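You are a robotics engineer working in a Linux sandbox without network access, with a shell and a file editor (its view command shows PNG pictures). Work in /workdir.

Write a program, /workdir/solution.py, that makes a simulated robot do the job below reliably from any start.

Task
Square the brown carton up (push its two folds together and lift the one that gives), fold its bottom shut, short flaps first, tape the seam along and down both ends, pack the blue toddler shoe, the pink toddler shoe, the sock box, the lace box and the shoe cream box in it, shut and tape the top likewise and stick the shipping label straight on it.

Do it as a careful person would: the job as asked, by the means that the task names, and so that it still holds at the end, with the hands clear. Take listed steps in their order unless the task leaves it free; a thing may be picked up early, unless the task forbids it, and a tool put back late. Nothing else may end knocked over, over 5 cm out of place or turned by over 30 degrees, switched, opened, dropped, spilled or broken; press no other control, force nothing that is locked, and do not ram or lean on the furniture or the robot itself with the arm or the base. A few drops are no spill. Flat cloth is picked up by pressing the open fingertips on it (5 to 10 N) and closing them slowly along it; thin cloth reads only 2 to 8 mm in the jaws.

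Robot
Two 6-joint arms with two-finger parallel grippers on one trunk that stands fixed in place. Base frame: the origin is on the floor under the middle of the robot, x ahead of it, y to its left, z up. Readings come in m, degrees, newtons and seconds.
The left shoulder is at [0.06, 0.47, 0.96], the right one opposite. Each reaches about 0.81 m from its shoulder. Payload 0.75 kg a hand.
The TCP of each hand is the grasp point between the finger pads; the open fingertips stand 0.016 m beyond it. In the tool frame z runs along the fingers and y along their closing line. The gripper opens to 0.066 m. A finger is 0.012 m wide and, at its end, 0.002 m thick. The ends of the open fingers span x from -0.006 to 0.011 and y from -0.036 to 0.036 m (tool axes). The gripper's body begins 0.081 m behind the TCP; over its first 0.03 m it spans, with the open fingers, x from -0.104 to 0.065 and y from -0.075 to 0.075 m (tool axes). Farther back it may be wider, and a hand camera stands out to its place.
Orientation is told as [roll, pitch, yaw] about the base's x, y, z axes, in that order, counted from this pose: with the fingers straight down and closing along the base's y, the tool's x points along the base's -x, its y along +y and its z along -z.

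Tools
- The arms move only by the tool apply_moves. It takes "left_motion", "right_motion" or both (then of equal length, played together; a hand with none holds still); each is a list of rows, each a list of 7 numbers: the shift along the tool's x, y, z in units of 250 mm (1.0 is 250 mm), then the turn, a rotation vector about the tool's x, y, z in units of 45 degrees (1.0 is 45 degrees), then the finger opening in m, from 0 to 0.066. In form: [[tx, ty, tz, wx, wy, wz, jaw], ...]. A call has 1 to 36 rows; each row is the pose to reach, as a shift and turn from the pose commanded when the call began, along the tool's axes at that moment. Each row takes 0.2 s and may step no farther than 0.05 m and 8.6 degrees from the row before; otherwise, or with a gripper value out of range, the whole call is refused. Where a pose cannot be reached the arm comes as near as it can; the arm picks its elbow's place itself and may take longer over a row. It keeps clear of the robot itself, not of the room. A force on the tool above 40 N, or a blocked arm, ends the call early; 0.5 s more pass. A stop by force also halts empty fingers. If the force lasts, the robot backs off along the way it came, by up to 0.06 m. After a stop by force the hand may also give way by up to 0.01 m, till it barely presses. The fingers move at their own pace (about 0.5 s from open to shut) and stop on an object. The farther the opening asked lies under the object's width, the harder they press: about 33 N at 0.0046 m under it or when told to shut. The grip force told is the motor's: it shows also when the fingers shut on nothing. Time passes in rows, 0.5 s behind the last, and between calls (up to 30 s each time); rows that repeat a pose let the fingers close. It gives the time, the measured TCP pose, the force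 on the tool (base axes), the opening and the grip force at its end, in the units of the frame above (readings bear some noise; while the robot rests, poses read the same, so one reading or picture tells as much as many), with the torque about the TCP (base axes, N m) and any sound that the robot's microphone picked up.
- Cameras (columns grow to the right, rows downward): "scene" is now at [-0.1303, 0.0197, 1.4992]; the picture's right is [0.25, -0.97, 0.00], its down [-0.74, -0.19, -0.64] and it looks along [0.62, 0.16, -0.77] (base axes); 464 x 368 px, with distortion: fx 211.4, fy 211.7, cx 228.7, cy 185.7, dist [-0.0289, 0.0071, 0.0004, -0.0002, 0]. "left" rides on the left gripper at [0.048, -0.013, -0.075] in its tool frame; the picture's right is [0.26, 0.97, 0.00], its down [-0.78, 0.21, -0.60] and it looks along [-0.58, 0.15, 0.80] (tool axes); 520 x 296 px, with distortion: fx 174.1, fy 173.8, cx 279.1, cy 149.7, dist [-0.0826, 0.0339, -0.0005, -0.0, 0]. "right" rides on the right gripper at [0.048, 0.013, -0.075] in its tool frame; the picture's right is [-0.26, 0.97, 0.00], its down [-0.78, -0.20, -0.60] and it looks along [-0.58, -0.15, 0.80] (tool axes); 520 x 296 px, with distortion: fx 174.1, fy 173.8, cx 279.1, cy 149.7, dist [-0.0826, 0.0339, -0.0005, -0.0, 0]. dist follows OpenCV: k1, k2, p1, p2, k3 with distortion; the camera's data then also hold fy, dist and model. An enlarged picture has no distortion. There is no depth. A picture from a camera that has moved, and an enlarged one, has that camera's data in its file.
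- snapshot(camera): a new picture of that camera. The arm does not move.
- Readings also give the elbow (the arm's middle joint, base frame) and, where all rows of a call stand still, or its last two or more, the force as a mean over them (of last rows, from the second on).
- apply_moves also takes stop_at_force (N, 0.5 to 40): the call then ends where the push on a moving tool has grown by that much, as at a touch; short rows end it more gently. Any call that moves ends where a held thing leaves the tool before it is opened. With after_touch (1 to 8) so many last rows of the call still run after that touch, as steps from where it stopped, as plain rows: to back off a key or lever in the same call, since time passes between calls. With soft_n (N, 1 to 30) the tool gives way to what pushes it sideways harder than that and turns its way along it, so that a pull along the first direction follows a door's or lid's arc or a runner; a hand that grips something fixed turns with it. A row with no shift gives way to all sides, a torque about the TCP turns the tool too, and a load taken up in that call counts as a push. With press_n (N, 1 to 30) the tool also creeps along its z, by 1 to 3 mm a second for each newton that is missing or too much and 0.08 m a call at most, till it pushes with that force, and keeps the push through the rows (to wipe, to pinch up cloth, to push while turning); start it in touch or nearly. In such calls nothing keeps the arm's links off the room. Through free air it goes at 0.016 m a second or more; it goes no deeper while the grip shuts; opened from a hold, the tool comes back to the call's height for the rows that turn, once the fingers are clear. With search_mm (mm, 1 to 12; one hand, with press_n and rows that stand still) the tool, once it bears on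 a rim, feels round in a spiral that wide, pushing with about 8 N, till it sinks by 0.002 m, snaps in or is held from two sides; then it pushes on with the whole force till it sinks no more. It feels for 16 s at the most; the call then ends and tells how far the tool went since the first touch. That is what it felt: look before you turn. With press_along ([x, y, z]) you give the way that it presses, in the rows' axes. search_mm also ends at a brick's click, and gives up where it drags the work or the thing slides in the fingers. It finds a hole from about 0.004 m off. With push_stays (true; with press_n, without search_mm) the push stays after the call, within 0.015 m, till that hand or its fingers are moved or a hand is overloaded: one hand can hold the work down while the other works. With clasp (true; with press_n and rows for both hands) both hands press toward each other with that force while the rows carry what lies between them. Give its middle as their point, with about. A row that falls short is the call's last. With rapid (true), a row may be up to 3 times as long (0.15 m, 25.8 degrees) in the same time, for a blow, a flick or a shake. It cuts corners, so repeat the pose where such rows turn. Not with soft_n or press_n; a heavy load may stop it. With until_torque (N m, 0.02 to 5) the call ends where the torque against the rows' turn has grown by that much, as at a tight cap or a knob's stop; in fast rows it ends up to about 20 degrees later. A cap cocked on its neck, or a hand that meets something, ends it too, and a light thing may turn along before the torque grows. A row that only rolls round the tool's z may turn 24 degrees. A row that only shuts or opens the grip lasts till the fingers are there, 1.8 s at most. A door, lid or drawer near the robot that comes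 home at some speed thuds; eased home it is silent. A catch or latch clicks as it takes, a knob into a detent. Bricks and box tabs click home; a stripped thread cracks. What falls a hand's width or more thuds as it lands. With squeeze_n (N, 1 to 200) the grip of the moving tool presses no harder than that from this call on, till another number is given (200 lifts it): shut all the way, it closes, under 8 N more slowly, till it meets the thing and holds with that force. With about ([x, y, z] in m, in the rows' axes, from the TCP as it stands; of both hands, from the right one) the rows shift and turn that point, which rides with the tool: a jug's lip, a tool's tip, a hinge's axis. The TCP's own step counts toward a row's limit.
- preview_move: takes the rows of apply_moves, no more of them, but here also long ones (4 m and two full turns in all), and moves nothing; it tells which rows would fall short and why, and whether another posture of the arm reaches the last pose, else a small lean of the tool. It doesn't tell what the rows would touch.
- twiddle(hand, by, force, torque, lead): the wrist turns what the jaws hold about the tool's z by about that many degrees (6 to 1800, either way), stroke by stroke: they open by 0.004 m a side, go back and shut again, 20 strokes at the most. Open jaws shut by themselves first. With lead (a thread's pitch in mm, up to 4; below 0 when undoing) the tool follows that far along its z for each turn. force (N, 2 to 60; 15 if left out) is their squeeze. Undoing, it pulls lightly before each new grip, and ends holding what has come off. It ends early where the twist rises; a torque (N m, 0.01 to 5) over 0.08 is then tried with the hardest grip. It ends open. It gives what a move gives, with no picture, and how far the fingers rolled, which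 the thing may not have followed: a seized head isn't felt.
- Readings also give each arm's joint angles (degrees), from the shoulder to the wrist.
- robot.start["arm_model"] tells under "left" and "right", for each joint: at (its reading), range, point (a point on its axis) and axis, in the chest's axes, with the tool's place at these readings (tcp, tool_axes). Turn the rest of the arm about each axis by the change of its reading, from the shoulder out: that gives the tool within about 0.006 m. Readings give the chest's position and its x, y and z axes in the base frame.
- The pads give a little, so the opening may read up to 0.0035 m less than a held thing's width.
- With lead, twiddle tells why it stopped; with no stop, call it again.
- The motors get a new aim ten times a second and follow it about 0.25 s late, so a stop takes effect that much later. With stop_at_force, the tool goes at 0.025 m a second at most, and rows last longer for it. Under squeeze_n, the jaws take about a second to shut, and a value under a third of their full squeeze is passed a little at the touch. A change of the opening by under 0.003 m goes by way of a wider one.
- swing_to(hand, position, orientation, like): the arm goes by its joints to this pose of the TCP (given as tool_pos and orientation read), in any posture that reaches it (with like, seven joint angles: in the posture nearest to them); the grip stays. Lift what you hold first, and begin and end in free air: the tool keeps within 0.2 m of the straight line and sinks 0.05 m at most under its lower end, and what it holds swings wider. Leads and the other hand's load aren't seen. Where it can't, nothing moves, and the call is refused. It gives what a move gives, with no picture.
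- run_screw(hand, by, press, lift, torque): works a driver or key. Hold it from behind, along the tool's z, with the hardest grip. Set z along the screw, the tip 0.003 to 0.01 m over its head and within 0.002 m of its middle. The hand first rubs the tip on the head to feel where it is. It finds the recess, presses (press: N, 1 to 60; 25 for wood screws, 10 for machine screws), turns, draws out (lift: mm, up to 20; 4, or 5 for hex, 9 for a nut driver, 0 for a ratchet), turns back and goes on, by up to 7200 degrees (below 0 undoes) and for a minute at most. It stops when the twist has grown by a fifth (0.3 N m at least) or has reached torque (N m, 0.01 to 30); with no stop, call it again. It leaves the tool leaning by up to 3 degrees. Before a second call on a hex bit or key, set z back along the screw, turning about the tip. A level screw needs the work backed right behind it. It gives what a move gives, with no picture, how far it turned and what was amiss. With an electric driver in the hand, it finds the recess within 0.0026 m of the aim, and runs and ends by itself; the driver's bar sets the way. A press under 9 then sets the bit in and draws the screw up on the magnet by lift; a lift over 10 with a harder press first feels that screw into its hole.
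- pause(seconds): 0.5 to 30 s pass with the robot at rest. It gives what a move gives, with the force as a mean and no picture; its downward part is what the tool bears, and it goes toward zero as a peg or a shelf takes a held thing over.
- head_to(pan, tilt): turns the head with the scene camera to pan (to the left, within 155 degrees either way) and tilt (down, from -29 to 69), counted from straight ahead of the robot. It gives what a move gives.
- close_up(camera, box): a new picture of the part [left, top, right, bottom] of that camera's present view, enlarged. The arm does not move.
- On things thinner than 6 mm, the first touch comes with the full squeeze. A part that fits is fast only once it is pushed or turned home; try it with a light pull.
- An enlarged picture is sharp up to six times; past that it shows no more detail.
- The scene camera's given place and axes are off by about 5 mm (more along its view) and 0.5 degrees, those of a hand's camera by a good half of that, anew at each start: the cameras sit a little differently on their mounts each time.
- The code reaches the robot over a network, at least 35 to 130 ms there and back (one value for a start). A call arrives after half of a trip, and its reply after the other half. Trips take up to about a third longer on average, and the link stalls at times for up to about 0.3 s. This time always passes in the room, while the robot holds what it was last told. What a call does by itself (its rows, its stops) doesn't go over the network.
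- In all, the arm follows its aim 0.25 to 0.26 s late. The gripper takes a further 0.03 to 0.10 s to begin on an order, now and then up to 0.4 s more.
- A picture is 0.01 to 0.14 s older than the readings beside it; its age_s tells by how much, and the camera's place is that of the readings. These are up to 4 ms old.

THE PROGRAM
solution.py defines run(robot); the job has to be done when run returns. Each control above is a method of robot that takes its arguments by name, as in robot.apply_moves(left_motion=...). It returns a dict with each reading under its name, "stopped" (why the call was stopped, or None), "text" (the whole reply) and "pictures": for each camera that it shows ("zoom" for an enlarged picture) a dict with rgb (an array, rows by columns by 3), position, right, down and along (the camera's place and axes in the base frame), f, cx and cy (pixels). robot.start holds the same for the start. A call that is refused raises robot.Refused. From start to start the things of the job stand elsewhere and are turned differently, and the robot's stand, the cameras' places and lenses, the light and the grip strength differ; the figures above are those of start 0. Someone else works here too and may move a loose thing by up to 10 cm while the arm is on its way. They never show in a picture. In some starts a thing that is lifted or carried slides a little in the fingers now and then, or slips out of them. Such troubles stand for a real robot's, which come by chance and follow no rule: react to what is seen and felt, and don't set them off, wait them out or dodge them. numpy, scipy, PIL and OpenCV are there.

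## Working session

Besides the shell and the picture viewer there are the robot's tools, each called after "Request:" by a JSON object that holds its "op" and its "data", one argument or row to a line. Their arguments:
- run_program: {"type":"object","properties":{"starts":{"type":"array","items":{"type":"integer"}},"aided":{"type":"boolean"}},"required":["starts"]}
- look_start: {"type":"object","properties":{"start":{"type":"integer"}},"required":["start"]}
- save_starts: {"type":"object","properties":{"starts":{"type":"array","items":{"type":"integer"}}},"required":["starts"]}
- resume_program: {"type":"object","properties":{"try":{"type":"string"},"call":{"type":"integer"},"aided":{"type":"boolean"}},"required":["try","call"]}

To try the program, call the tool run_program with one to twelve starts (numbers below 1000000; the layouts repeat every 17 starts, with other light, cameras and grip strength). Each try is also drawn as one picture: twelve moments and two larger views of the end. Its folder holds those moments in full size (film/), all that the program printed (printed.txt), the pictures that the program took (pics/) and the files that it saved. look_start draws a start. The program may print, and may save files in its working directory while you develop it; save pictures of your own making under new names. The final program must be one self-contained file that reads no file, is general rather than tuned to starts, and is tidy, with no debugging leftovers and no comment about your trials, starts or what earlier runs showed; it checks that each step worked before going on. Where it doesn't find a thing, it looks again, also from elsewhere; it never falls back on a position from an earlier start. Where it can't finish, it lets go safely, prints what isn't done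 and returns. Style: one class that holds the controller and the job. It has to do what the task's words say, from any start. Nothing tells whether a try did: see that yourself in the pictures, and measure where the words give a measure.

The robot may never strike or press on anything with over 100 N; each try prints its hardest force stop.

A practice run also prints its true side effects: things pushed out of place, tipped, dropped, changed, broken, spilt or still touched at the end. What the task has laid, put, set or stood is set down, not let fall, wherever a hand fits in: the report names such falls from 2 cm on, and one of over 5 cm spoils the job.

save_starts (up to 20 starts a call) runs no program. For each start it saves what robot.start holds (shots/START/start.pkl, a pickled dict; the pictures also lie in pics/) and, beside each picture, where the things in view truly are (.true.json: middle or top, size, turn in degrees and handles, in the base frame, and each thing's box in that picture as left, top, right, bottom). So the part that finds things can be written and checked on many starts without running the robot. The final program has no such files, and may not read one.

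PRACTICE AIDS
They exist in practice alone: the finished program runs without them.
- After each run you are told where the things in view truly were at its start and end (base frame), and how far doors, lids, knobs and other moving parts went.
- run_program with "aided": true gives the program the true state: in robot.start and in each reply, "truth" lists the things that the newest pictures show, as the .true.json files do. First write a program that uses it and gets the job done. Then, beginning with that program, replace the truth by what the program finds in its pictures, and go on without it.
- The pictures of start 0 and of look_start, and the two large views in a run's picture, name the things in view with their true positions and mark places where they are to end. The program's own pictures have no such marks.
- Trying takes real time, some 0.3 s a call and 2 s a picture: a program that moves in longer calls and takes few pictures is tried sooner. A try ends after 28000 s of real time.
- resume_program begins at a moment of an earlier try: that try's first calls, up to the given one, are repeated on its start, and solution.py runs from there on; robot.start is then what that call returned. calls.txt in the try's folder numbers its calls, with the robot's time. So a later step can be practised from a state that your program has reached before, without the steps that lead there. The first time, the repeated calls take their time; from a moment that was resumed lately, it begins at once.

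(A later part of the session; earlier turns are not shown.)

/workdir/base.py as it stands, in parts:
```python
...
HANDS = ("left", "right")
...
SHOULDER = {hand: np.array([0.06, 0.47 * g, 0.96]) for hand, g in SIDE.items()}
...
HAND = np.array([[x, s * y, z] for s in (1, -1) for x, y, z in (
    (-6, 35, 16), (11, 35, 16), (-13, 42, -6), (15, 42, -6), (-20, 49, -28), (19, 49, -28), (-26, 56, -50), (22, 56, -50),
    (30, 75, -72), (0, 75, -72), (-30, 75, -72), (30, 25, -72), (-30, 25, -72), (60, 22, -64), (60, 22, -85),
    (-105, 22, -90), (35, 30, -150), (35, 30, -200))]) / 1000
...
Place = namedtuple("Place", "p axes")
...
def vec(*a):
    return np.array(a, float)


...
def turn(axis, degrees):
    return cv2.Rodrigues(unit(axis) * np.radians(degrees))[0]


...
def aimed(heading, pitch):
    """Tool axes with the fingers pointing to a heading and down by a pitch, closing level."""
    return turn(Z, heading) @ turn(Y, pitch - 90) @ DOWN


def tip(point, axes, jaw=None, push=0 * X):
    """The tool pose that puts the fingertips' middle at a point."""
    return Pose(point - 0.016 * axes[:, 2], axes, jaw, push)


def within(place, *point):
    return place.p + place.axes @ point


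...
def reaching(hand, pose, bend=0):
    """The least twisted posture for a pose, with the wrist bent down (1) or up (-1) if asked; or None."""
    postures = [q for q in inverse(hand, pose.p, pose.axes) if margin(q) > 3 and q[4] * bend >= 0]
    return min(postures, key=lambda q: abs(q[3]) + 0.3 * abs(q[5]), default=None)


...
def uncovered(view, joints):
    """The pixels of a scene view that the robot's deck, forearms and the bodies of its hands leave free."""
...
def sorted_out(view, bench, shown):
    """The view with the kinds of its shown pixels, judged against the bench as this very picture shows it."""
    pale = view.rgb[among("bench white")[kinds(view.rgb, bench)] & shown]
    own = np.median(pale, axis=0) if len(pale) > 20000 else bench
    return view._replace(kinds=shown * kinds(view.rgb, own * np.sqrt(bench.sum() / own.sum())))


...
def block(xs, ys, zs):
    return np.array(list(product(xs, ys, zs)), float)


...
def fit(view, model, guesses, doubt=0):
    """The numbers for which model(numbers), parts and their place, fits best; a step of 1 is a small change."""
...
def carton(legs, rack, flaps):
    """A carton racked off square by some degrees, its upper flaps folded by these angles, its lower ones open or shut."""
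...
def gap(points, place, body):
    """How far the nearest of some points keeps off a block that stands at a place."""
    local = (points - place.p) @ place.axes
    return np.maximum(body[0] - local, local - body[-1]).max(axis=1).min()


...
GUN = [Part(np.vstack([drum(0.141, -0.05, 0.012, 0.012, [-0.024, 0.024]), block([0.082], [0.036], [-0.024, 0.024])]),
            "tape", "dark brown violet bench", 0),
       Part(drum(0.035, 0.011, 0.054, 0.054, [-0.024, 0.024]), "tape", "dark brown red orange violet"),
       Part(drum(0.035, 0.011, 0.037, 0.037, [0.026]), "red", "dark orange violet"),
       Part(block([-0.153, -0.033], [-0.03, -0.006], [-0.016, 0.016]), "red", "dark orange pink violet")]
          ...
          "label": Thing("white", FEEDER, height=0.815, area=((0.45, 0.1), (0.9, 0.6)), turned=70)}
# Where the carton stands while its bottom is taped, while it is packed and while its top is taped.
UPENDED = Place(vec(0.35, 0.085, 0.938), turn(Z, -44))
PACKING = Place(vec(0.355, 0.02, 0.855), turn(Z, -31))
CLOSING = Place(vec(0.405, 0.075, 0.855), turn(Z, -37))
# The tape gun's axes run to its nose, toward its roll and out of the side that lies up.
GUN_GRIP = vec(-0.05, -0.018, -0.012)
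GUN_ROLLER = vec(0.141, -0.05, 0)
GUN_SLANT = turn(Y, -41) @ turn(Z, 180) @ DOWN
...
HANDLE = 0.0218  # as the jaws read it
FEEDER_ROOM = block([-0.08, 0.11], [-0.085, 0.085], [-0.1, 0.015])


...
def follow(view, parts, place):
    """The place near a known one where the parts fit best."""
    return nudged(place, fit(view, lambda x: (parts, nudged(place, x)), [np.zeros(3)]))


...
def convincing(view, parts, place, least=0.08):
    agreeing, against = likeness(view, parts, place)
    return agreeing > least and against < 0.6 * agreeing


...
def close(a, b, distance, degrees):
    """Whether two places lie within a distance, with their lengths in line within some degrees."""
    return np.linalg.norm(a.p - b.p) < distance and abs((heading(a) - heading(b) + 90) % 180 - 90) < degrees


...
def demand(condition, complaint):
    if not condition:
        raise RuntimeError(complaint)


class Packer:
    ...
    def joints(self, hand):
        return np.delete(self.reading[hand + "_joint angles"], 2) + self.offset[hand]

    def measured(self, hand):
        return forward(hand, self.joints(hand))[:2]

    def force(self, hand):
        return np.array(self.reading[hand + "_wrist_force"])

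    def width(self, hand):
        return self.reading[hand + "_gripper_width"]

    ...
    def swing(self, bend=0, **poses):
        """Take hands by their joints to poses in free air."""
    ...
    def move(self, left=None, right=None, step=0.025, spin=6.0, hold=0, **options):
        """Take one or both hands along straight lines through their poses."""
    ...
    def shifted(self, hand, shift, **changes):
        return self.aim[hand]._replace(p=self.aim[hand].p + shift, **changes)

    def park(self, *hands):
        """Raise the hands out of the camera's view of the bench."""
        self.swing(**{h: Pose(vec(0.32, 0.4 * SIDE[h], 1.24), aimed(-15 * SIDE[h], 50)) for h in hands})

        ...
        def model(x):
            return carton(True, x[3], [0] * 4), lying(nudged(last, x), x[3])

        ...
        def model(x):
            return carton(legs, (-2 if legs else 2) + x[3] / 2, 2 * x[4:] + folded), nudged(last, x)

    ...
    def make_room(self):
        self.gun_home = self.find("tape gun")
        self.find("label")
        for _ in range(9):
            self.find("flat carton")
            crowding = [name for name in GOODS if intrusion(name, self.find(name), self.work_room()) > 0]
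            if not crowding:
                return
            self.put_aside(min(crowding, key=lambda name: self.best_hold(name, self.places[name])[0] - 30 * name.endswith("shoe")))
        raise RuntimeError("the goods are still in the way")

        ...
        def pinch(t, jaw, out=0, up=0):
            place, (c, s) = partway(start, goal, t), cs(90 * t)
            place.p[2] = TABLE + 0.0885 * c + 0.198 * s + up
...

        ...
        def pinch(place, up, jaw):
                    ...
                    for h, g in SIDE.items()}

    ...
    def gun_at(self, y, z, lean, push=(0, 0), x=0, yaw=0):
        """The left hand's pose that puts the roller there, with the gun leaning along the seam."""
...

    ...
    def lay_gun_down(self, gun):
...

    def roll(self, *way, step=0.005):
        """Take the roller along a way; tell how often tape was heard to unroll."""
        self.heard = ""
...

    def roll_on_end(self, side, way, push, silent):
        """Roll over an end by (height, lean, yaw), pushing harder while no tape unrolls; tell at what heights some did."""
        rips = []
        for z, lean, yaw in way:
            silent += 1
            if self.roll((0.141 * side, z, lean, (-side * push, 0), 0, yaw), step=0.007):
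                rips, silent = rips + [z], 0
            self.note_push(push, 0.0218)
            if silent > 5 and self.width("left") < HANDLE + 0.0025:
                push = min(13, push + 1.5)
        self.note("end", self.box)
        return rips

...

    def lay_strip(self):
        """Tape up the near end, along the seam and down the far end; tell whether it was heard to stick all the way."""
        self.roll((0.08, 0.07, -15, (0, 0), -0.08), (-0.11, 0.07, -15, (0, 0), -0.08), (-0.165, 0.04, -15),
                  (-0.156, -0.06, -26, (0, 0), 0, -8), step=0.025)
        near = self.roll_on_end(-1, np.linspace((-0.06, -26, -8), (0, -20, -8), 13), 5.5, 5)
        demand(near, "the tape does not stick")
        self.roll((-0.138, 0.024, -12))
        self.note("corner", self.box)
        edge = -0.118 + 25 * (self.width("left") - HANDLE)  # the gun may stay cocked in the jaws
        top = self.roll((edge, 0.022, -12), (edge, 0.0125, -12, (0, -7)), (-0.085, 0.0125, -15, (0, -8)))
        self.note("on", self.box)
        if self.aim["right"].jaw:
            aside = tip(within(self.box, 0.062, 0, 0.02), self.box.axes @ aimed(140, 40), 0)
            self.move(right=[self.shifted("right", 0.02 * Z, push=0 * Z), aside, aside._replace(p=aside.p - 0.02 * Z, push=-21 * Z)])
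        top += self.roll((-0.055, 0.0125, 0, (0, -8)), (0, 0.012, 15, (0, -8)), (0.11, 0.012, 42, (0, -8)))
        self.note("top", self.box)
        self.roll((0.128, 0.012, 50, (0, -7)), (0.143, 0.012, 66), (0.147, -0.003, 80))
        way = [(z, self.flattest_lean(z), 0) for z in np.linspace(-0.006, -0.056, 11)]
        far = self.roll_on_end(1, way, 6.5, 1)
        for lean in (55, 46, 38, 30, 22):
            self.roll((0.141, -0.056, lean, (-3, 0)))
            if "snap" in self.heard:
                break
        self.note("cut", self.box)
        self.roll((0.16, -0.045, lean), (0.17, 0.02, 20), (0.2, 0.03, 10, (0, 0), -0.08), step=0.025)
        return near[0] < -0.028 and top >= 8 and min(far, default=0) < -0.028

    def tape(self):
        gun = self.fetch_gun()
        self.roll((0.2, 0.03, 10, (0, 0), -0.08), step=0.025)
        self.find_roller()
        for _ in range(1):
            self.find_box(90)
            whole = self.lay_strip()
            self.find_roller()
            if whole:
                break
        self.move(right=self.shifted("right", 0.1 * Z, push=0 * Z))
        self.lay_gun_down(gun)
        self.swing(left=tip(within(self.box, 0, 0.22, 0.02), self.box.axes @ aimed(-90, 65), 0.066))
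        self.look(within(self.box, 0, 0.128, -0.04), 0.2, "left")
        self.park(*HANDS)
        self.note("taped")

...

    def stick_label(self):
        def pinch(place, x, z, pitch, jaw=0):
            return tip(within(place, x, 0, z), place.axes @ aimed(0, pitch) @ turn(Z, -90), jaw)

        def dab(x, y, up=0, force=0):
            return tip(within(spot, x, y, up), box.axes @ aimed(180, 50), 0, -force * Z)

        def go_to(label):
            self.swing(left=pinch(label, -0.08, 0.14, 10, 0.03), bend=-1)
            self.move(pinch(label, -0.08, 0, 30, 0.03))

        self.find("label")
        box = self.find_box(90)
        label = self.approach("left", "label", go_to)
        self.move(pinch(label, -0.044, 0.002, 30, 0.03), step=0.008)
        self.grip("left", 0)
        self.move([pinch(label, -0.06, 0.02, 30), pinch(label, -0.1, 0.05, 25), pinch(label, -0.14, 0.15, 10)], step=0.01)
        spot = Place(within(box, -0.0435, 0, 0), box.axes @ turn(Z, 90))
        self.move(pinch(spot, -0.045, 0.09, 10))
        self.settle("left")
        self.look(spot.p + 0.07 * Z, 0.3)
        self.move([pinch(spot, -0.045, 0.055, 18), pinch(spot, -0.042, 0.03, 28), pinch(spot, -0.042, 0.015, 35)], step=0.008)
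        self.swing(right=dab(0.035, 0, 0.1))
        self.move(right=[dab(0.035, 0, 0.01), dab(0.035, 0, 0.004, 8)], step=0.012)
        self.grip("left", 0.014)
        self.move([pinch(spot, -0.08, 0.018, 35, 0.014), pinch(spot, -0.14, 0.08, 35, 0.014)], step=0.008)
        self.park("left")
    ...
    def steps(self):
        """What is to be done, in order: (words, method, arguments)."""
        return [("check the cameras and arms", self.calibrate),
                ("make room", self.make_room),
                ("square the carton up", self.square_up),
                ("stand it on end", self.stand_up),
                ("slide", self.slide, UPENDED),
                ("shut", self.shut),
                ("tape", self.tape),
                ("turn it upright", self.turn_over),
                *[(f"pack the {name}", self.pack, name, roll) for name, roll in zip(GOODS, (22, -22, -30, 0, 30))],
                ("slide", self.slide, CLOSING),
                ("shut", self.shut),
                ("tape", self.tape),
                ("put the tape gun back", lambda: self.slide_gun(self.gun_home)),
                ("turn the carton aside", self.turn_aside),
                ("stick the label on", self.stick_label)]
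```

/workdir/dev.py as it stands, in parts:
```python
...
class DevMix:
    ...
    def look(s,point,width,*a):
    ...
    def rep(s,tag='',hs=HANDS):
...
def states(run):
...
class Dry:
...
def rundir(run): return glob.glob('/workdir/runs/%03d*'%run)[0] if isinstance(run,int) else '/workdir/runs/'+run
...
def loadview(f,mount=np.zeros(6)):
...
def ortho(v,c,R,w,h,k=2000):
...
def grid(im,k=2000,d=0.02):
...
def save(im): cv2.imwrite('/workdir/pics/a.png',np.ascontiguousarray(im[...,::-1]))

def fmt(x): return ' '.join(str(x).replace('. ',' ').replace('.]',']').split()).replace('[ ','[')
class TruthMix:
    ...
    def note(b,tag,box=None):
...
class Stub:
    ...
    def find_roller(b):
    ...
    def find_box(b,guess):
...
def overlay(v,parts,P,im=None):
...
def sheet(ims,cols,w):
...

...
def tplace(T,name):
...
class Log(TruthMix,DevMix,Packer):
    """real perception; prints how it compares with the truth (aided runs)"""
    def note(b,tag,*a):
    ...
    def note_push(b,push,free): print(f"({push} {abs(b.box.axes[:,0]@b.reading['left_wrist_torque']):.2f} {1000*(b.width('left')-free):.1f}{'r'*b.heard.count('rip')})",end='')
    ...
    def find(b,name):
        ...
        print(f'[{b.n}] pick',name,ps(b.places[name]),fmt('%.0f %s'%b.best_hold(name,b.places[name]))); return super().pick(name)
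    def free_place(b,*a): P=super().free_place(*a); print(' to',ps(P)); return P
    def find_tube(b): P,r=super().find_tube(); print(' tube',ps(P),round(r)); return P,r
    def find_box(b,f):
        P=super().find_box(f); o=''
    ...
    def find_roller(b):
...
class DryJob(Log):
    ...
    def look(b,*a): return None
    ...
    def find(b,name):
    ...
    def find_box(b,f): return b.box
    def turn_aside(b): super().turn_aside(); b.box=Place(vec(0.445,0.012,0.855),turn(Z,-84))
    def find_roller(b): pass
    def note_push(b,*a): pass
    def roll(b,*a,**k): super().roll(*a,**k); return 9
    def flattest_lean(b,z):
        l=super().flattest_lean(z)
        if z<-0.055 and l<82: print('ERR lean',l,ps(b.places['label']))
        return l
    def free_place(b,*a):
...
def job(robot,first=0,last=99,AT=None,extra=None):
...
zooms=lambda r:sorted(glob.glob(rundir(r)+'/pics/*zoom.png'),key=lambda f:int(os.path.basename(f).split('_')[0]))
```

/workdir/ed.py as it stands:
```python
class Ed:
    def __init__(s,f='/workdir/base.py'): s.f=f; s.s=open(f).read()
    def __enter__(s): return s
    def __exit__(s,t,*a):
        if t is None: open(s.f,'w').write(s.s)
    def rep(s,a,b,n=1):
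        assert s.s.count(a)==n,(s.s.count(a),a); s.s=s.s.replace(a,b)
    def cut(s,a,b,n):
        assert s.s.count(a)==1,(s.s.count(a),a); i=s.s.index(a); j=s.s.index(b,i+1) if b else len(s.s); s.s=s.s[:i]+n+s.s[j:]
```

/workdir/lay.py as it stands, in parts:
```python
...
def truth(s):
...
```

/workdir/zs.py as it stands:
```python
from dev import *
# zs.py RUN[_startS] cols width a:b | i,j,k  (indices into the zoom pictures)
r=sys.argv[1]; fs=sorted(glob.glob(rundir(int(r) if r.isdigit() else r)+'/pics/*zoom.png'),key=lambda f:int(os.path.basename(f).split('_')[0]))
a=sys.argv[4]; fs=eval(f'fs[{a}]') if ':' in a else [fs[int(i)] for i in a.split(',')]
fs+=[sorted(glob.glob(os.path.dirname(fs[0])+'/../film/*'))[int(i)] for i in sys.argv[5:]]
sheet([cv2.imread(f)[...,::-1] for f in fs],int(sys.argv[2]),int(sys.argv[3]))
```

```bash
cd /workdir && export OMP_NUM_THREADS=1; cat > /tmp/k.py <<'EOF'
import sys; sys.path.insert(0,'/workdir')
from dev import *
from lay import truth
import base
b=DryJob(Dry(0)); b.held=Place(GUN_SLANT.T@(GUN_ROLLER-GUN_GRIP),GUN_SLANT.T)
L=[tplace(truth(s),'label') for s in range(17)]
G=np.vstack([p.corners for p in GUN]+[block(np.linspace(-0.04,0.14,7),[-0.052],[-0.028,0.025])])
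Gt=b.held.p+(G-GUN_ROLLER)@b.held.axes.T
H=np.vstack([HAND[HAND[:,2]<-0.06],Gt])
R=[block([-0.057,0.057],[-0.038,0.038],[-0.1,0]),block([-0.04,0.085],[-0.06,0.06],[-0.1,0])]
base.eased=lambda h,p,*a:p
for c in ((.405,.075,-37),(.385,.075,-37),(.385,.055,-37),(.38,.04,-37),(.37,.08,-33),(.36,.08,-30),(.36,.1,-30),(.36,.06,-30),(.345,.1,-27),(.335,.11,-24),(.40,.02,-42),(.42,0,-48)):
    b.box=Place(vec(*c[:2],0.855),turn(Z,c[2]))
    P=b.gun_at(-0.141,-0.06,-26,(0,0),0,-8); w=np.linalg.norm(P.p-0.2*P.axes[:,2]-SHOULDER['left'])
    pts=P.p+H@P.axes.T; deck=np.maximum(pts[:,0]-0.178,pts[:,2]-0.835).min()
    P=b.gun_at(0.141,-0.066,78); pts=P.p+H@P.axes.T; q=reaching('left',P)
    g=[int(1000*min(gap(pts,l,r) for r in R)) for l in L]
    print(c,'wrist %.3f deck %.3f'%(w,deck),'ymax %.2f'%(P.p-0.2*P.axes[:,2])[1],sorted(zip(g,range(17)))[:5],None if q is None else q.astype(int))
EOF
python /tmp/k.py
```

```text
(0.405, 0.075, -37) wrist 0.543 deck 0.017 ymax 0.52 [(-9, 1), (-9, 5), (-2, 4), (0, 10), (3, 9)] [ -5  54  75  88  79 -49]
(0.385, 0.075, -37) wrist 0.541 deck 0.003 ymax 0.52 [(-2, 5), (1, 1), (3, 4), (3, 10), (9, 2)] [ -5  51  82  89  79 -53]
(0.385, 0.055, -37) wrist 0.561 deck 0.003 ymax 0.50 [(-11, 4), (-8, 10), (-2, 1), (-2, 5), (2, 7)] [ -3  51  83  90  77 -53]
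(0.38, 0.04, -37) wrist 0.576 deck -0.002 ymax 0.48 [(-18, 4), (-18, 10), (-2, 1), (-2, 5), (0, 7)] [ -1  50  84  92  76 -54]
(0.37, 0.08, -33) wrist 0.557 deck 0.002 ymax 0.53 [(2, 4), (3, 10), (15, 5), (19, 7), (21, 1)] [ -8  46  95  91  78 -60]
(0.36, 0.08, -30) wrist 0.572 deck 0.003 ymax 0.54 [(3, 4), (3, 10), (33, 1), (34, 5), (34, 7)] [ -9  42 104  94  78 -66]
(0.36, 0.1, -30) wrist 0.552 deck 0.003 ymax 0.56 [(3, 4), (3, 10), (40, 5), (43, 7), (48, 1)] [-12  43 103  91  79 -65]
(0.36, 0.06, -30) wrist 0.591 deck 0.003 ymax 0.52 [(3, 10), (4, 4), (25, 5), (33, 1), (40, 7)] [ -6  42 105  96  76 -66]
(0.345, 0.1, -27) wrist 0.566 deck 0.000 ymax 0.56 [(13, 10), (17, 4), (52, 0), (61, 1), (61, 5)] [-14  39 112  93  79 -71]
(0.335, 0.11, -24) wrist 0.570 deck 0.002 ymax 0.58 [(37, 10), (44, 4), (78, 0), (81, 1), (82, 5)] [-17  37 119  93  79 -75]
(0.4, 0.02, -42) wrist 0.569 deck 0.001 ymax 0.45 [(-23, 4), (-23, 10), (-18, 7), (-13, 2), (-13, 8)] [  2  60  64  89  77 -42]
(0.42, 0, -48) wrist 0.557 deck 0.004 ymax 0.40 [(-23, 2), (-19, 9), (-18, 3), (-18, 6), (-18, 7)] None
```

```bash
cd /workdir && export OMP_NUM_THREADS=1; cat > /tmp/e.py <<'EOF'
import sys; sys.path.insert(0,'/workdir')
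from ed import Ed
with Ed() as e:
    e.cut('    def flattest_lean(','    def lay_strip(','')
    e.rep('''        way = [(z, self.flattest_lean(z), 0) for z in np.linspace(-0.006, -0.056, 11)]
        far = self.roll_on_end(1, way, 6.5, 1)
''','''        far = self.roll_on_end(1, np.linspace((-0.006, 80, 0), (-0.056, 80, 0), 11), 6.5, 1)
''')
    e.rep('FEEDER_ROOM = block([-0.08, 0.11], [-0.085, 0.085], [-0.1, 0.015])\n','')
    e.rep('''        self.gun_home = self.find("tape gun")
        self.find("label")
''','''        self.gun_home = self.find("tape gun")
''')
    e.rep('''CLOSING = Place(vec(0.405, 0.075, 0.855), turn(Z, -37))
''','''CLOSING = Place(vec(0.352, 0.105, 0.855), turn(Z, -25))
LABELLING = Place(vec(0.365, -0.01, 0.855), turn(Z, -25))
''')
    e.rep("while it is packed and while its top is taped.","while it is packed, while its top is taped and at the end.")
    e.cut('    def turn_aside(','    def stick_label(','''    def draw_aside(self):
        """Press on the taped carton and draw it away from the label's feeder."""
        def on_top(place, up, force=0):
            return tip(place.p + up * Z, place.axes @ aimed(90, 55), 0.066, -force * Z)

        for _ in range(3):
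            self.park(*HANDS)
            box = self.find_box(90)
            if close(box, LABELLING, 0.025, 15):
                return
            self.swing(right=on_top(box, 0.08))
            self.move(right=[on_top(box, 0.004), on_top(box, 0.004, 14), on_top(LABELLING, 0.004, 14), on_top(LABELLING, 0.06)],
                      step=0.012)
            self.box = LABELLING
        raise RuntimeError("the carton does not follow the hand")

''')
    e.rep('("turn the carton aside", self.turn_aside)','("draw the carton aside", self.draw_aside)')
    e.rep("box.axes @ turn(Z, 90))\n        self.move(pinch(spot, -0.045, 0.09, 10))","box.axes @ turn(Z, -90))\n        self.move([pinch(spot, -0.15, 0.12, 10), pinch(spot, -0.045, 0.09, 10)])")
    e.rep("box.axes @ aimed(180, 50), 0, -force * Z)","box.axes @ aimed(100, 50), 0, -force * Z)")
with Ed('dev.py') as e:
    e.cut("\n    def flattest_lean(b,z):","\n    def free_place(b,*a):\n        b.look","")
    e.cut("    def turn_aside(b):","    def find_roller(b): pass","")
EOF
python /tmp/e.py; time python dryall.py
```

```text
0:  moves 5
1:  moves 4
2:  moves 2
3:  moves 2
4:  moves 2
5:  moves 3
6:  moves 2
7:  moves 3
8:  moves 2
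9:  moves 1
10:  moves 1
11:  moves 2
12:  moves 3
13: ERR wall shut 0.019
ERR wall tape 0.021 moves 3
14: ERR wall shut 0.02
ERR wall tape 0.023 moves 1
15:  moves 2
16:  moves 2
real	1m54.555s
user	3m32.226s
sys	0m0.433s
```

```bash
cd /workdir && cat > solution.py <<'EOF'
import sys
sys.path.insert(0,'/workdir')
from dev import *
def ex(b):
    print(b.lay_strip()); b.find_roller()
    b.move(right=b.shifted("right", 0.1 * Z, push=0 * Z))
    b.lay_gun_down(b.places['tape gun'])
    b.swing(left=tip(within(b.box, 0, 0.22, 0.02), b.box.axes @ aimed(-90, 65), 0.066))
    b.look(within(b.box, 0, 0.128, -0.04), 0.2, "left"); b.note('x')
def run(robot): job(robot,6,5,('092_start8',352),ex)
EOF
```

```text
(no output)
```

Request:
{"op": "resume_program", "data": {
  "try": "092_start8",
  "call": 352,
  "aided": true
}}

```text
start 8: the program ran to its end; ended at 769 s after 54 calls; force stops 0; side effects: none; picture: runs/095_start8/film.png
truly, at the start (base frame, m): blue toddler shoe middle [0.275, -0.291, 0.781], turned 180.0 degrees; brown carton inside top [0.421, 0.277, 0.828], turned -100.0 degrees; pink toddler shoe middle [0.538, -0.223, 0.781], turned -116.0 degrees; sock box middle [0.354, -0.202, 0.756], turned 101.0 degrees; lace box middle [0.338, -0.096, 0.752], turned -157.0 degrees; shoe cream box middle [0.44, -0.072, 0.757], turned 133.0 degrees; shipping label middle [0.697, 0.328, 0.815], turned -101.0 degrees; brown carton right bottom flap middle [0.341, 0.077, 0.745], turned to -0.0 degrees (shut 90.0, open 0.0); brown carton back bottom flap middle [0.344, 0.118, 0.752], turned to 0.0 degrees (shut 90.0, open 0.0); brown carton back wall middle [0.441, 0.101, 0.752], turned to 178.0 degrees (shut 90.0, open 0.0);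 brown carton back top flap middle [0.539, 0.085, 0.752], turned to 0.0 degrees (shut 90.0, open 0.0); brown carton front bottom flap middle [0.372, 0.285, 0.742], turned to 0.0 degrees (shut 90.0, open 0.0); brown carton left bottom flap middle [0.383, 0.324, 0.749], turned to 0.0 degrees (shut 90.0, open 0.0); brown carton left wall middle [0.476, 0.308, 0.749], turned to 2.0 degrees (shut 90.0, open 0.0); carton leaflet middle [0.737, -0.011, 0.873], turned -90.0 degrees; brown carton front top flap middle [0.567, 0.252, 0.742], turned to 0.0 degrees (shut 90.0, open 0.0)
truly, at the end (base frame, m): brown carton middle [0.284, 0.149, 0.881], turned -133.0 degrees; blue toddler shoe middle [0.275, -0.291, 0.781], turned 180.0 degrees; brown carton inside top [0.347, 0.09, 0.931], turned -133.0 degrees; pink toddler shoe middle [0.538, -0.223, 0.781], turned -116.0 degrees; sock box middle [0.354, -0.202, 0.756], turned 101.0 degrees; lace box middle [0.596, -0.352, 0.752], turned 180.0 degrees; shoe cream box middle [0.448, -0.354, 0.757], turned -104.0 degrees; shipping label middle [0.697, 0.328, 0.815], turned -101.0 degrees; brown carton back bottom flap middle [0.382, 0.063, 0.937], turned to 90.3 degrees (shut 90.0, open 0.0); brown carton left wall middle [0.435, 0.184, 0.881], turned to 91.4 degrees (shut 90.0, open 0.0); brown carton left bottom flap middle [0.407, 0.152, 0.933], turned to 90.0 degrees (shut 90.0, open 0.0); brown carton right bottom flap middle [0.291, 0.031, 0.933], turned to 90.0 degrees (shut 90.0, open 0.0); brown carton front bottom flap middle [0.315, 0.119, 0.937], turned to 90.1 degrees (shut 90.0, open 0.0); brown carton back wall middle [0.414, 0.034, 0.881], turned to 88.6 degrees (shut 90.0, open 0.0); brown carton left top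 flap middle [0.435, 0.184, 0.787], turned to -0.0 degrees (shut 90.0, open 0.0); brown carton right wall middle [0.262, -0.002, 0.881], turned to 91.4 degrees (shut 90.0, open 0.0)
truly, parts that move: brown carton right bottom flap turns from 90 (shut) to 0 (open) degrees: -0 at the start, -0 to 90 on the way, 90 at the end; brown carton back bottom flap turns from 90 (shut) to 0 (open) degrees: 0 at the start, 0 to 90.3 on the way, 90.3 at the end; brown carton back wall turns from 90 (shut) to 0 (open) degrees: 178 at the start, 88.6 to 178 on the way, 88.6 at the end; brown carton back top flap turns from 90 (shut) to 0 (open) degrees: 0 at the start, -0.6 to 0 on the way, -0.6 at the end; brown carton front bottom flap turns from 90 (shut) to 0 (open) degrees: 0 at the start, 0 to 90.3 on the way, 90.1 at the end; brown carton left bottom flap turns from 90 (shut) to 0 (open) degrees: 0 at the start, 0 to 90 on the way, 90 at the end; brown carton left wall turns from 90 (shut) to 0 (open) degrees: 2 at the start, 2 to 91.4 on the way, 91.4 at the end; brown carton front top flap turns from 90 (shut) to 0 (open) degrees: 0 at the start, 0 to 4.6 on the way, 4.6 at the end
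END 406
```

```bash
cd /workdir; export OMP_NUM_THREADS=1; sed -i 's/cut -c1-260/cut -c1-330/' lg; ./lg 95 60; python zs.py 95 4 390 0,1,4,5,-2,-1
```

```text
095_start8
(5.5 0.71 1.0)(7.0 0.75 1.7)(8.5 0.91 2.0)(10.0 0.92 3.0)(10.0 1.00 2.7)r (10.0 0.98 3.0r)(10.0 0.92 3.0)(10.0 1.03 3.0)r (10.0 0.96 3.0r)(10.0 0.97 3.0)(10.0 0.98 3.0)(10.0 0.95 3.0)r (10.0 0.90 3.0r)[369] end e[10 15 -2] F[0 -6 -7] w25 roller[3 -141 -15] lean-14 side0 inhand[157 -6 116] M-0.91 w24.8
[371] corner L e[-2 -4 0] F[-1 1 -6] w22 roller[-1 -152 14] lean-8 side1 inhand[158 13 119] M0.13 w22.4
r [373] on L e[-2 -6 3] F[4 -4 4] w22 roller[-3 -85 12] lean-16 side-1 inhand[158 31 114] M0.32 w21.8
rrr rrrr r [378] top e[0 -3 -5] F[-4 -3 -1] w23 roller[-12 96 14] lean48 side-4 inhand[161 12 114] M-0.22 w23.1
r (6.5 0.62 2.0r)(6.5 0.63 2.0)(6.5 0.59 2.0)(6.5 0.55 1.7)(6.5 0.59 2.0)(6.5 0.63 2.0)(6.5 0.58 2.0)(8.0 0.61 2.0)(9.5 0.82 2.3)(11.0 0.76 2.3)(12.5 0.71 2.7)[391] end L e[10 -23 4] F[-0 9 -1] w24 roller[-45 145 -83] lean71 side-20 inhand[171 70 72] M0.71 w24.5
!! 392 heard snap
[393] cut e[4 -14 -5] F[4 4 -6] w24 roller[-45 160 -78] lean46 side-18 inhand[171 67 75] M0.16 w24.1
False
held [144 36 130] true [149 38 126] 2
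[406] x box[349 91 939] -43 tilt0 rack91 l90 r90 f90 b90 L e[2 -2 4] F[-7 -3 -1] w66 R e[2 1 2] F[-0 1 -1] w0
```

View /workdir/pics/a.png

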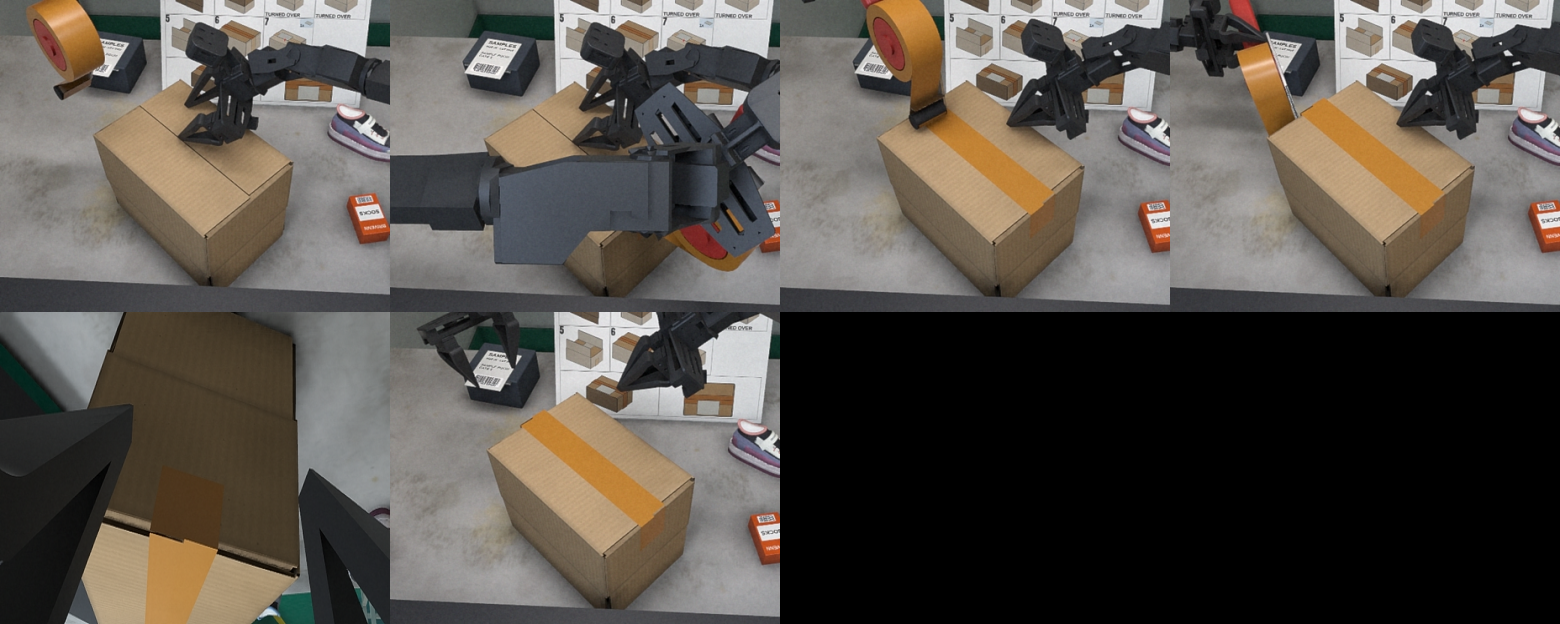

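```bash
cd /workdir && export OMP_NUM_THREADS=1; cat > /tmp/e.py <<'EOF'
import sys; sys.path.insert(0,'/workdir')
from ed import Ed
with Ed() as e:
    e.cut('    def roll_on_end(','    def tape(self):','''    def pried(self):
        return self.width("left") - HANDLE

    def start_strip(self):
        """Press the roller ever harder on the near end till tape is heard to unroll; tell the height and push."""
        push = 5.5
        for z in np.linspace(-0.06, -0.034, 16):
            if self.roll((-0.141, z, -28, (push, 0), 0, -8), step=0.007):
                return z, push
            self.note_push(push, HANDLE)
            push = min(13, push + 1.5)
            if self.pried() > 0.0025:  # a rest lets the handle settle against the finger's root
                self.roll((-0.141, z, -28, (0, 0), 0, -8))
                push = 7
        raise RuntimeError("the tape does not stick")

    def roll_on_end(self, side, way, push):
        """Roll over an end by (height, lean, yaw), pushing harder while no tape unrolls; tell at what heights some did."""
        rips, silent = [], 0
        for z, lean, yaw in way:
            silent += 1
            if self.roll((0.141 * side, z, lean, (-side * push, 0), 0, yaw), step=0.008):
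                rips, silent = rips + [z], 0
            self.note_push(push, HANDLE)
            if silent > 3 and self.pried() < 0.002:
                push = min(13, push + 1.5)
        self.note("end", self.box)
        return rips

    def lay_strip(self):
        """Tape up the near end, along the seam and down the far end; tell whether it was heard to stick all the way."""
        self.roll((0.08, 0.07, -15, (0, 0), -0.08), (-0.11, 0.07, -15, (0, 0), -0.08), (-0.165, 0.04, -15),
                  (-0.154, -0.06, -28, (0, 0), 0, -8), step=0.025)
        z, push = self.start_strip()
        self.roll_on_end(-1, np.linspace((z, -28, -8), (0.004, -20, -8), 10)[1:], push + 0.5)
        self.roll((-0.138, 0.028, -12))
        self.note("corner", self.box)
        edge = -0.118 + 25 * self.pried()  # the gun may stay cocked in the jaws
        top = self.roll((edge, 0.024, -12), (edge, 0.0125, -12, (0, -7)), (-0.085, 0.0125, -15, (0, -8)))
        if self.aim["right"].jaw:
            aside = tip(within(self.box, 0.062, 0, 0.02), self.box.axes @ aimed(140, 40), 0)
            self.move(right=[self.shifted("right", 0.02 * Z, push=0 * Z), aside, aside._replace(p=aside.p - 0.02 * Z, push=-21 * Z)])
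        top += self.roll((-0.055, 0.0125, 0, (0, -8)), (0, 0.012, 8, (0, -8)), (0.125, 0.012, 15, (0, -8)))
        self.note("top", self.box)
        self.roll((0.136, 0.016, 22), (0.142, 0.016, 60), (0.149, 0.004, 85), (0.147, -0.005, 91), step=0.01)
        self.note("over", self.box)
        far = self.roll_on_end(1, np.linspace((-0.008, 91, 0), (-0.058, 90, 0), 8), 6.5)
        for lean in (55, 46, 38, 30, 22):
            self.roll((0.143, -0.058, lean, (-1.5, 0)), step=0.01)
            if "snap" in self.heard:
                break
        self.note("cut", self.box)
        self.roll((0.16, -0.045, lean), (0.17, 0.02, 20), (0.2, 0.03, 10, (0, 0), -0.08), step=0.025)
        return top >= 8 and min(far, default=0) < -0.028

''')
EOF
python /tmp/e.py; sed -i 's/-0.066,78/-0.062,90/; s/^for c in .*/for c in ((.352,.105,-25),(.345,.11,-24),(.35,.085,-44,.938)):/; s/vec(\*c\[:2\],0.855)/vec(*c[:2],(c+(.855,))[3])/' /tmp/k.py; python /tmp/k.py; python dryall.py 14 4
```

```text
(0.352, 0.105, -25) wrist 0.571 deck 0.014 ymax 0.58 [(14, 10), (21, 4), (61, 5), (65, 0), (70, 1)] [-17  50 108  96  87 -68]
(0.345, 0.11, -24) wrist 0.571 deck 0.012 ymax 0.59 [(26, 10), (34, 4), (72, 5), (73, 0), (77, 1)] [-19  49 111  95  88 -70]
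(0.35, 0.085, -44, 0.938) wrist 0.520 deck 0.050 ymax 0.51 [(18, 4), (18, 7), (18, 10), (37, 8), (43, 0)] [ -4  53  74  90  89 -37]
14: ERR wall shut 0.02
ERR wall tape 0.013 moves 1
4:  moves 2
```

Request:
{"op": "resume_program", "data": {
  "try": "092_start8",
  "call": 352,
  "aided": true
}}

```text
start 8: the program ran to its end; ended at 779 s after 66 calls; force stops 0; side effects: none; picture: runs/096_start8/film.png
truly, at the start (base frame, m): blue toddler shoe middle [0.275, -0.291, 0.781], turned 180.0 degrees; brown carton inside top [0.421, 0.277, 0.828], turned -100.0 degrees; pink toddler shoe middle [0.538, -0.223, 0.781], turned -116.0 degrees; sock box middle [0.354, -0.202, 0.756], turned 101.0 degrees; lace box middle [0.338, -0.096, 0.752], turned -157.0 degrees; shoe cream box middle [0.44, -0.072, 0.757], turned 133.0 degrees; shipping label middle [0.697, 0.328, 0.815], turned -101.0 degrees; brown carton right bottom flap middle [0.341, 0.077, 0.745], turned to -0.0 degrees (shut 90.0, open 0.0); brown carton back bottom flap middle [0.344, 0.118, 0.752], turned to 0.0 degrees (shut 90.0, open 0.0); brown carton back wall middle [0.441, 0.101, 0.752], turned to 178.0 degrees (shut 90.0, open 0.0); brown carton back top flap middle [0.539, 0.085, 0.752], turned to 0.0 degrees (shut 90.0, open 0.0); brown carton front bottom flap middle [0.372, 0.285, 0.742], turned to 0.0 degrees (shut 90.0, open 0.0); brown carton left bottom flap middle [0.383, 0.324, 0.749], turned to 0.0 degrees (shut 90.0, open 0.0); brown carton left wall middle [0.476, 0.308, 0.749], turned to 2.0 degrees (shut 90.0, open 0.0); carton leaflet middle [0.737, -0.011, 0.873], turned -90.0 degrees; brown carton front top flap middle [0.567, 0.252, 0.742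], turned to 0.0 degrees (shut 90.0, open 0.0)
truly, at the end (base frame, m): brown carton middle [0.302, 0.186, 0.881], turned -130.0 degrees; blue toddler shoe middle [0.275, -0.291, 0.781], turned 180.0 degrees; brown carton inside top [0.368, 0.13, 0.931], turned -130.0 degrees; pink toddler shoe middle [0.538, -0.223, 0.781], turned -116.0 degrees; sock box middle [0.354, -0.202, 0.756], turned 101.0 degrees; lace box middle [0.596, -0.352, 0.752], turned 180.0 degrees; shoe cream box middle [0.448, -0.354, 0.757], turned -104.0 degrees; shipping label middle [0.697, 0.328, 0.815], turned -101.0 degrees; brown carton left wall middle [0.448, 0.224, 0.881], turned to 87.7 degrees (shut 90.0, open 0.0); brown carton left bottom flap middle [0.419, 0.192, 0.933], turned to 90.0 degrees (shut 90.0, open 0.0); brown carton back bottom flap middle [0.397, 0.096, 0.937], turned to 90.2 degrees (shut 90.0, open 0.0); brown carton right bottom flap middle [0.313, 0.062, 0.933], turned to 90.0 degrees (shut 90.0, open 0.0); brown carton back wall middle [0.43, 0.068, 0.881], turned to 92.3 degrees (shut 90.0, open 0.0); brown carton front bottom flap middle [0.335, 0.158, 0.937], turned to 90.2 degrees (shut 90.0, open 0.0); brown carton right wall middle [0.284, 0.03, 0.881], turned to 87.7 degrees (shut 90.0, open 0.0); brown carton left top flap middle [0.448, 0.224, 0.787], turned to -0.0 degrees (shut 90.0, open 0.0)
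truly, parts that move: brown carton right bottom flap turns from 90 (shut) to 0 (open) degrees: -0 at the start, -0 to 90 on the way, 90 at the end; brown carton back bottom flap turns from 90 (shut) to 0 (open) degrees: 0 at the start, 0 to 90.3 on the way, 90.2 at the end; brown carton back wall turns from 90 (shut) to 0 (open) degrees: 178 at the start, 88.6 to 178 on the way, 92.3 at the end; brown carton back top flap turns from 90 (shut) to 0 (open) degrees: 0 at the start, -4.5 to 0 on the way, -1.2 at the end; brown carton front bottom flap turns from 90 (shut) to 0 (open) degrees: 0 at the start, 0 to 90.3 on the way, 90.2 at the end; brown carton left bottom flap turns from 90 (shut) to 0 (open) degrees: 0 at the start, 0 to 90 on the way, 90 at the end; brown carton left wall turns from 90 (shut) to 0 (open) degrees: 2 at the start, 2 to 91.3 on the way, 87.7 at the end; brown carton front top flap turns from 90 (shut) to 0 (open) degrees: 0 at the start, 0 to 4.7 on the way, 1.4 at the end
END 418
```

```bash
cd /workdir; export OMP_NUM_THREADS=1; ./lg 96 60; python zs.py 96 4 390 3,4,5,-2
```

```text
096_start8
(5.5 0.66 1.0)(7.0 0.78 1.7)(8.5 0.98 2.0)(10.0 1.03 2.7)(7 0.81 1.3)(8.5 1.02 1.7)(10.0 1.11 2.3)(11.5 1.19 3.4)(7 0.76 1.0)(8.5 0.91 1.7)(10.0 1.14 2.0)(11.5 1.18 3.0)r (7.5 0.93 1.3)(7.5 0.77 1.3)(7.5 0.92 1.3)r (7.5 0.91 1.3r)(7.5 0.81 1.3)(7.5 0.83 1.3)(7.5 0.87 1.3)r (7.5 0.87 1.3r)(7.5 0.85 1.3)[381] end e[5 7 -3] F[1 -5 
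[383] corner e[-2 -4 1] F[-5 4 -8] w22 roller[11 -151 14] lean-8 side3 inhand[154 13 130] M0.07 w22.1
r r !! 387 heard snap, rip, rip
[388] top e[0 -8 6] F[-2 -3 4] w22 roller[-10 56 14] lean22 side-6 inhand[175 6 106] M-0.44 w22.4
r [390] over L e[3 -4 7] F[-4 -4 0] w22 roller[-8 99 13] lean95 side-9 inhand[175 25 107] M-0.20 w21.8
(6.5 0.37 0.0)(6.5 0.52 0.0)(6.5 0.81 0.3)(6.5 0.91 0.6)(8.0 0.98 1.7)(9.5 1.16 2.0)(9.5 1.41 2.7)(9.5 1.52 4.0)[399] end e[15 -30 18] F[-1 -1 8] w26 roller[-13 75 21] lean108 side-14 inhand[182 -16 98] M-1.50 w25.8
[405] cut e[3 -9 33] F[3 3 14] w34 roller[-28 8 16] lean50 side-12 inhand[190 -56 69] M-1.79 w33.7
!! 406 heard snap
False
held [171 34 120] true [177 37 113] 5
[418] x box[366 127 939] -40 tilt0 rack88 l90 r90 f90 b90 L e[2 -1 5] F[-7 -4 -1] w66 R e[1 0 1] F[-0 2 0] w0
```

View /workdir/pics/a.png

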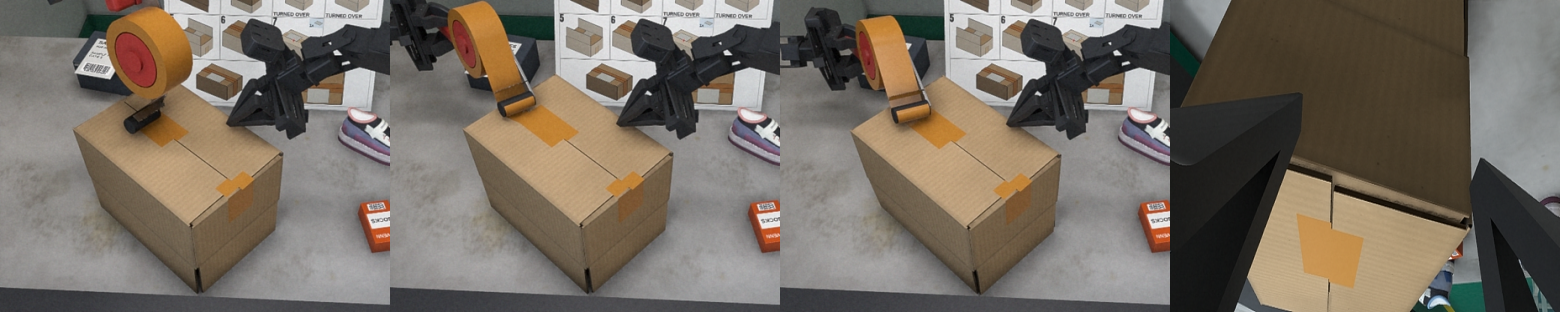

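```bash
cd /workdir; export OMP_NUM_THREADS=1; cat > st.py <<'EOF'
from dev import *
# st.py RUN a b : readings per call in the box frame
r=sys.argv[1]; r=int(r) if r.isdigit() else r
for n,d,rd_ in states(r):
    if int(sys.argv[2])<=n<=int(sys.argv[3]):
        b=Log.__new__(Log); b.__dict__.update(d); b.reading=rd_; B=b.box or Place(0*X,np.eye(3))
        o=f"{n} {rd_['time_s']:.0f}"
        for h in HANDS: o+=f" {h[0]}{(B.axes.T@(b.measured(h)[0]-B.p)*1000).round()} e{(B.axes.T@(b.measured(h)[0]-b.aim[h].p)*1000).round()} F{(B.axes.T@b.force(h)).round()} w{b.width(h)*1000:.1f}"
        if b.held: p,T=b.measured('left'); o+=f" R{(B.axes.T@(p+T@b.held.p-B.p)*1000).round()} M{B.axes[:,0]@rd_['left_wrist_torque']:.2f}"
        if o[o.index(' l'):]!=globals().get('last'): print(fmt(o),rd_.get('heard',''))
        last=o[o.index(' l'):]
EOF
python st.py 96 380 388; python st.py 95 368 378
```

```text
380 705 l[4 -229 168] e[5 7 -3] F[1 -5 -6] w23.1 r[24 32 20] e[9 3 10] F[2 4 18] w64.6 R[6 -125 6] M-0.85 
382 708 l[10 -213 208] e[-2 -4 1] F[-5 4 -8] w22.1 r[24 32 20] e[9 3 10] F[2 3 18] w64.6 R[1 -140 30] M0.08 
384 711 l[2 -192 175] e[-9 -27 -12] F[5 -10 -3] w23.5 r[24 32 20] e[9 3 10] F[1 4 17] w64.3 R[-10 -120 -3] M-1.19 rip
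385 715 l[9 -173 176] e[-2 -8 -12] F[5 -5 -3] w22.4 r[70 -4 22] e[-1 4 11] F[-0 5 27] w0.0 R[-6 -93 1] M-0.23 
386 724 l[9 5 214] e[-2 -5 10] F[2 -2 5] w22.4 r[71 -5 22] e[-1 3 11] F[-1 3 26] w0.0 R[2 7 21] M-0.23 rip
387 730 l[12 136 210] e[1 -8 6] F[-2 -3 4] w22.4 r[71 -5 21] e[-1 3 11] F[-1 3 26] w0.0 R[2 116 18] M-0.44 snap, rip, rip
368 692 l[8 -222 166] e[10 15 -2] F[0 -6 -7] w24.8 r[24 32 20] e[9 3 10] F[1 5 17] w64.6 R[10 -113 6] M-0.90 rip
370 695 l[10 -213 203] e[-2 -4 0] F[-1 1 -6] w22.4 r[24 32 20] e[9 3 10] F[2 3 17] w64.6 R[0 -139 25] M0.13 
372 698 l[10 -171 191] e[-2 -6 3] F[4 -4 4] w21.8 r[24 32 20] e[9 3 10] F[1 3 17] w64.6 R[1 -89 16] M0.32 rip
374 703 l[10 -169 190] e[-2 -4 2] F[3 -4 3] w22.1 r[70 -6 21] e[-1 2 11] F[1 2 24] w0.0 R[0 -87 15] M0.32 
375 710 l[10 4 209] e[-2 -5 5] F[3 -1 5] w21.8 r[71 -6 21] e[-0 2 10] F[-0 1 26] w0.0 R[1 -8 17] M-0.09 rip, rip, rip
376 718 l[11 180 177] e[-0 -4 -2] F[-3 -3 -0] w23.1 r[71 -6 21] e[-0 2 11] F[1 2 25] w0.0 R[-2 90 7] M-0.42 rip, rip, rip, rip
377 720 l[12 210 170] e[0 -3 -5] F[-4 -4 -1] w23.1 r[71 -6 21] e[-0 2 11] F[-0 1 25] w0.0 R[-3 110 5] M-0.22 rip
```

```bash
cd /workdir; export OMP_NUM_THREADS=1; cat > /tmp/k2.py <<'EOF'
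import sys; sys.path.insert(0,'/workdir')
from dev import *
ims=[]
for r,i in ((91,25),(94,-1),(95,-1),(96,-1)):
    d=states(r)[-1][1]; v=loadview(zooms(r)[i],d['mount']); v=sorted_out(v,d['bench'],True)
    B=follow(v,carton(True,-1,[90]*4),Place(vec(0.372,0.125,0.938),turn(Z,-41)) if r==96 else Place(vec(0.355,0.092,0.938),turn(Z,-44))) if r!=94 else Place(vec(0.353,0.092,0.938),turn(Z,-44))
    im=ortho(v,within(B,0,-0.1285,-0.05),B.axes@np.column_stack([X,Z,Y]),0.19,0.14)
    ims.append(grid(np.clip(im*1.8,0,255).astype(np.uint8),d=0.05))
save(np.hstack(ims))
EOF
python /tmp/k2.py
```

```text
(no output)
```

View /workdir/pics/a.png

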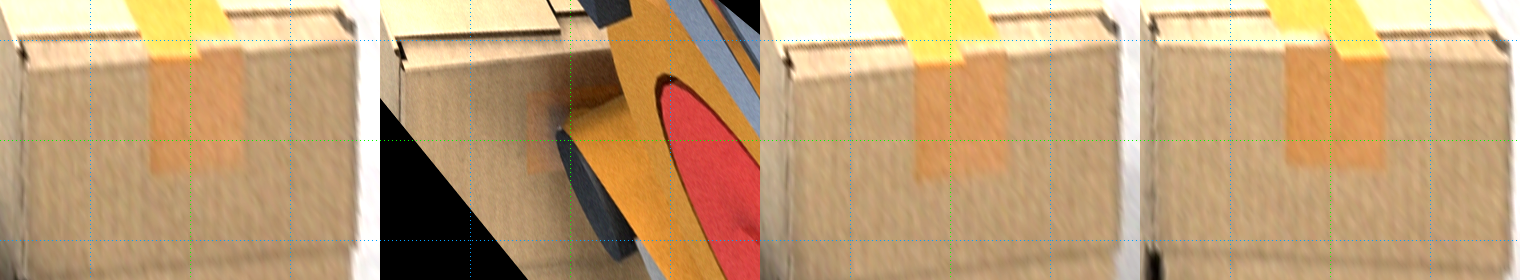

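```bash
cd /workdir; export OMP_NUM_THREADS=1; cat > /tmp/e.py <<'EOF'
import sys; sys.path.insert(0,'/workdir')
from ed import Ed
with Ed() as e:
    e.rep('''        gun = model(fit(view, model, [vec(0, 0, 0, 0, a, 0) for a in (-30, 0, 30)], vec(2, 20, 6, 2, 0.3, 2)))[1]
        demand(convincing(view, GUN, gun), "the tape gun is not in the fingers")
''','''        x = fit(view, model, [vec(0, 0, 0, 0, a, 0) for a in (-30, 0, 30)], vec(2, 20, 6, 2, 0.3, 2))
        demand(convincing(view, *model(x)), "the tape gun is not in the fingers")
        gun = model(x * (1, 0, 1, 0, 1, 0))[1]
''')
EOF
python /tmp/e.py; cat > /tmp/k3.py <<'EOF'
import sys; sys.path.insert(0,'/workdir')
from dev import *
ims=[]
for r in (95,96):
    S=states(r); L=[l.split() for l in open(rundir(r)+'/calls.txt')]; ns=[int(l[0]) for l in L if l[3]=='close_up' and int(l[0])>=352]
    for n,f in list(zip(ns,zooms(r)))[2:5]:
        _,d,rd_=[s for s in S if s[0]==n][-1]; b=Log.__new__(Log); b.__dict__.update(d); b.reading=rd_
        v=loadview(f,d['mount']); v=sorted_out(v,d['bench'],uncovered(v,{h:b.joints(h) for h in HANDS})); b.settle=lambda *a:0; b.look=lambda *a:v
        print(r,n,end=''); b.find_roller(); p,T=b.measured('left'); A=T@b.held.axes; ims.append(overlay(v,GUN,Place(p+T@b.held.p-A@GUN_ROLLER,A)))
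sheet([ims[i] for i in (0,2,3,4)],4,390)
EOF
python /tmp/k3.py
```

```text
95 371held [145 32 122] true [158 13 119] 11
95 373held [153 32 116] true [158 31 114] 2
95 378held [150 32 116] true [161 12 114] 7
96 383held [147 32 118] true [154 13 130] 7
96 388held [164 32 113] true [175 6 106] 13
96 390held [153 32 116] true [175 25 107] 9
```

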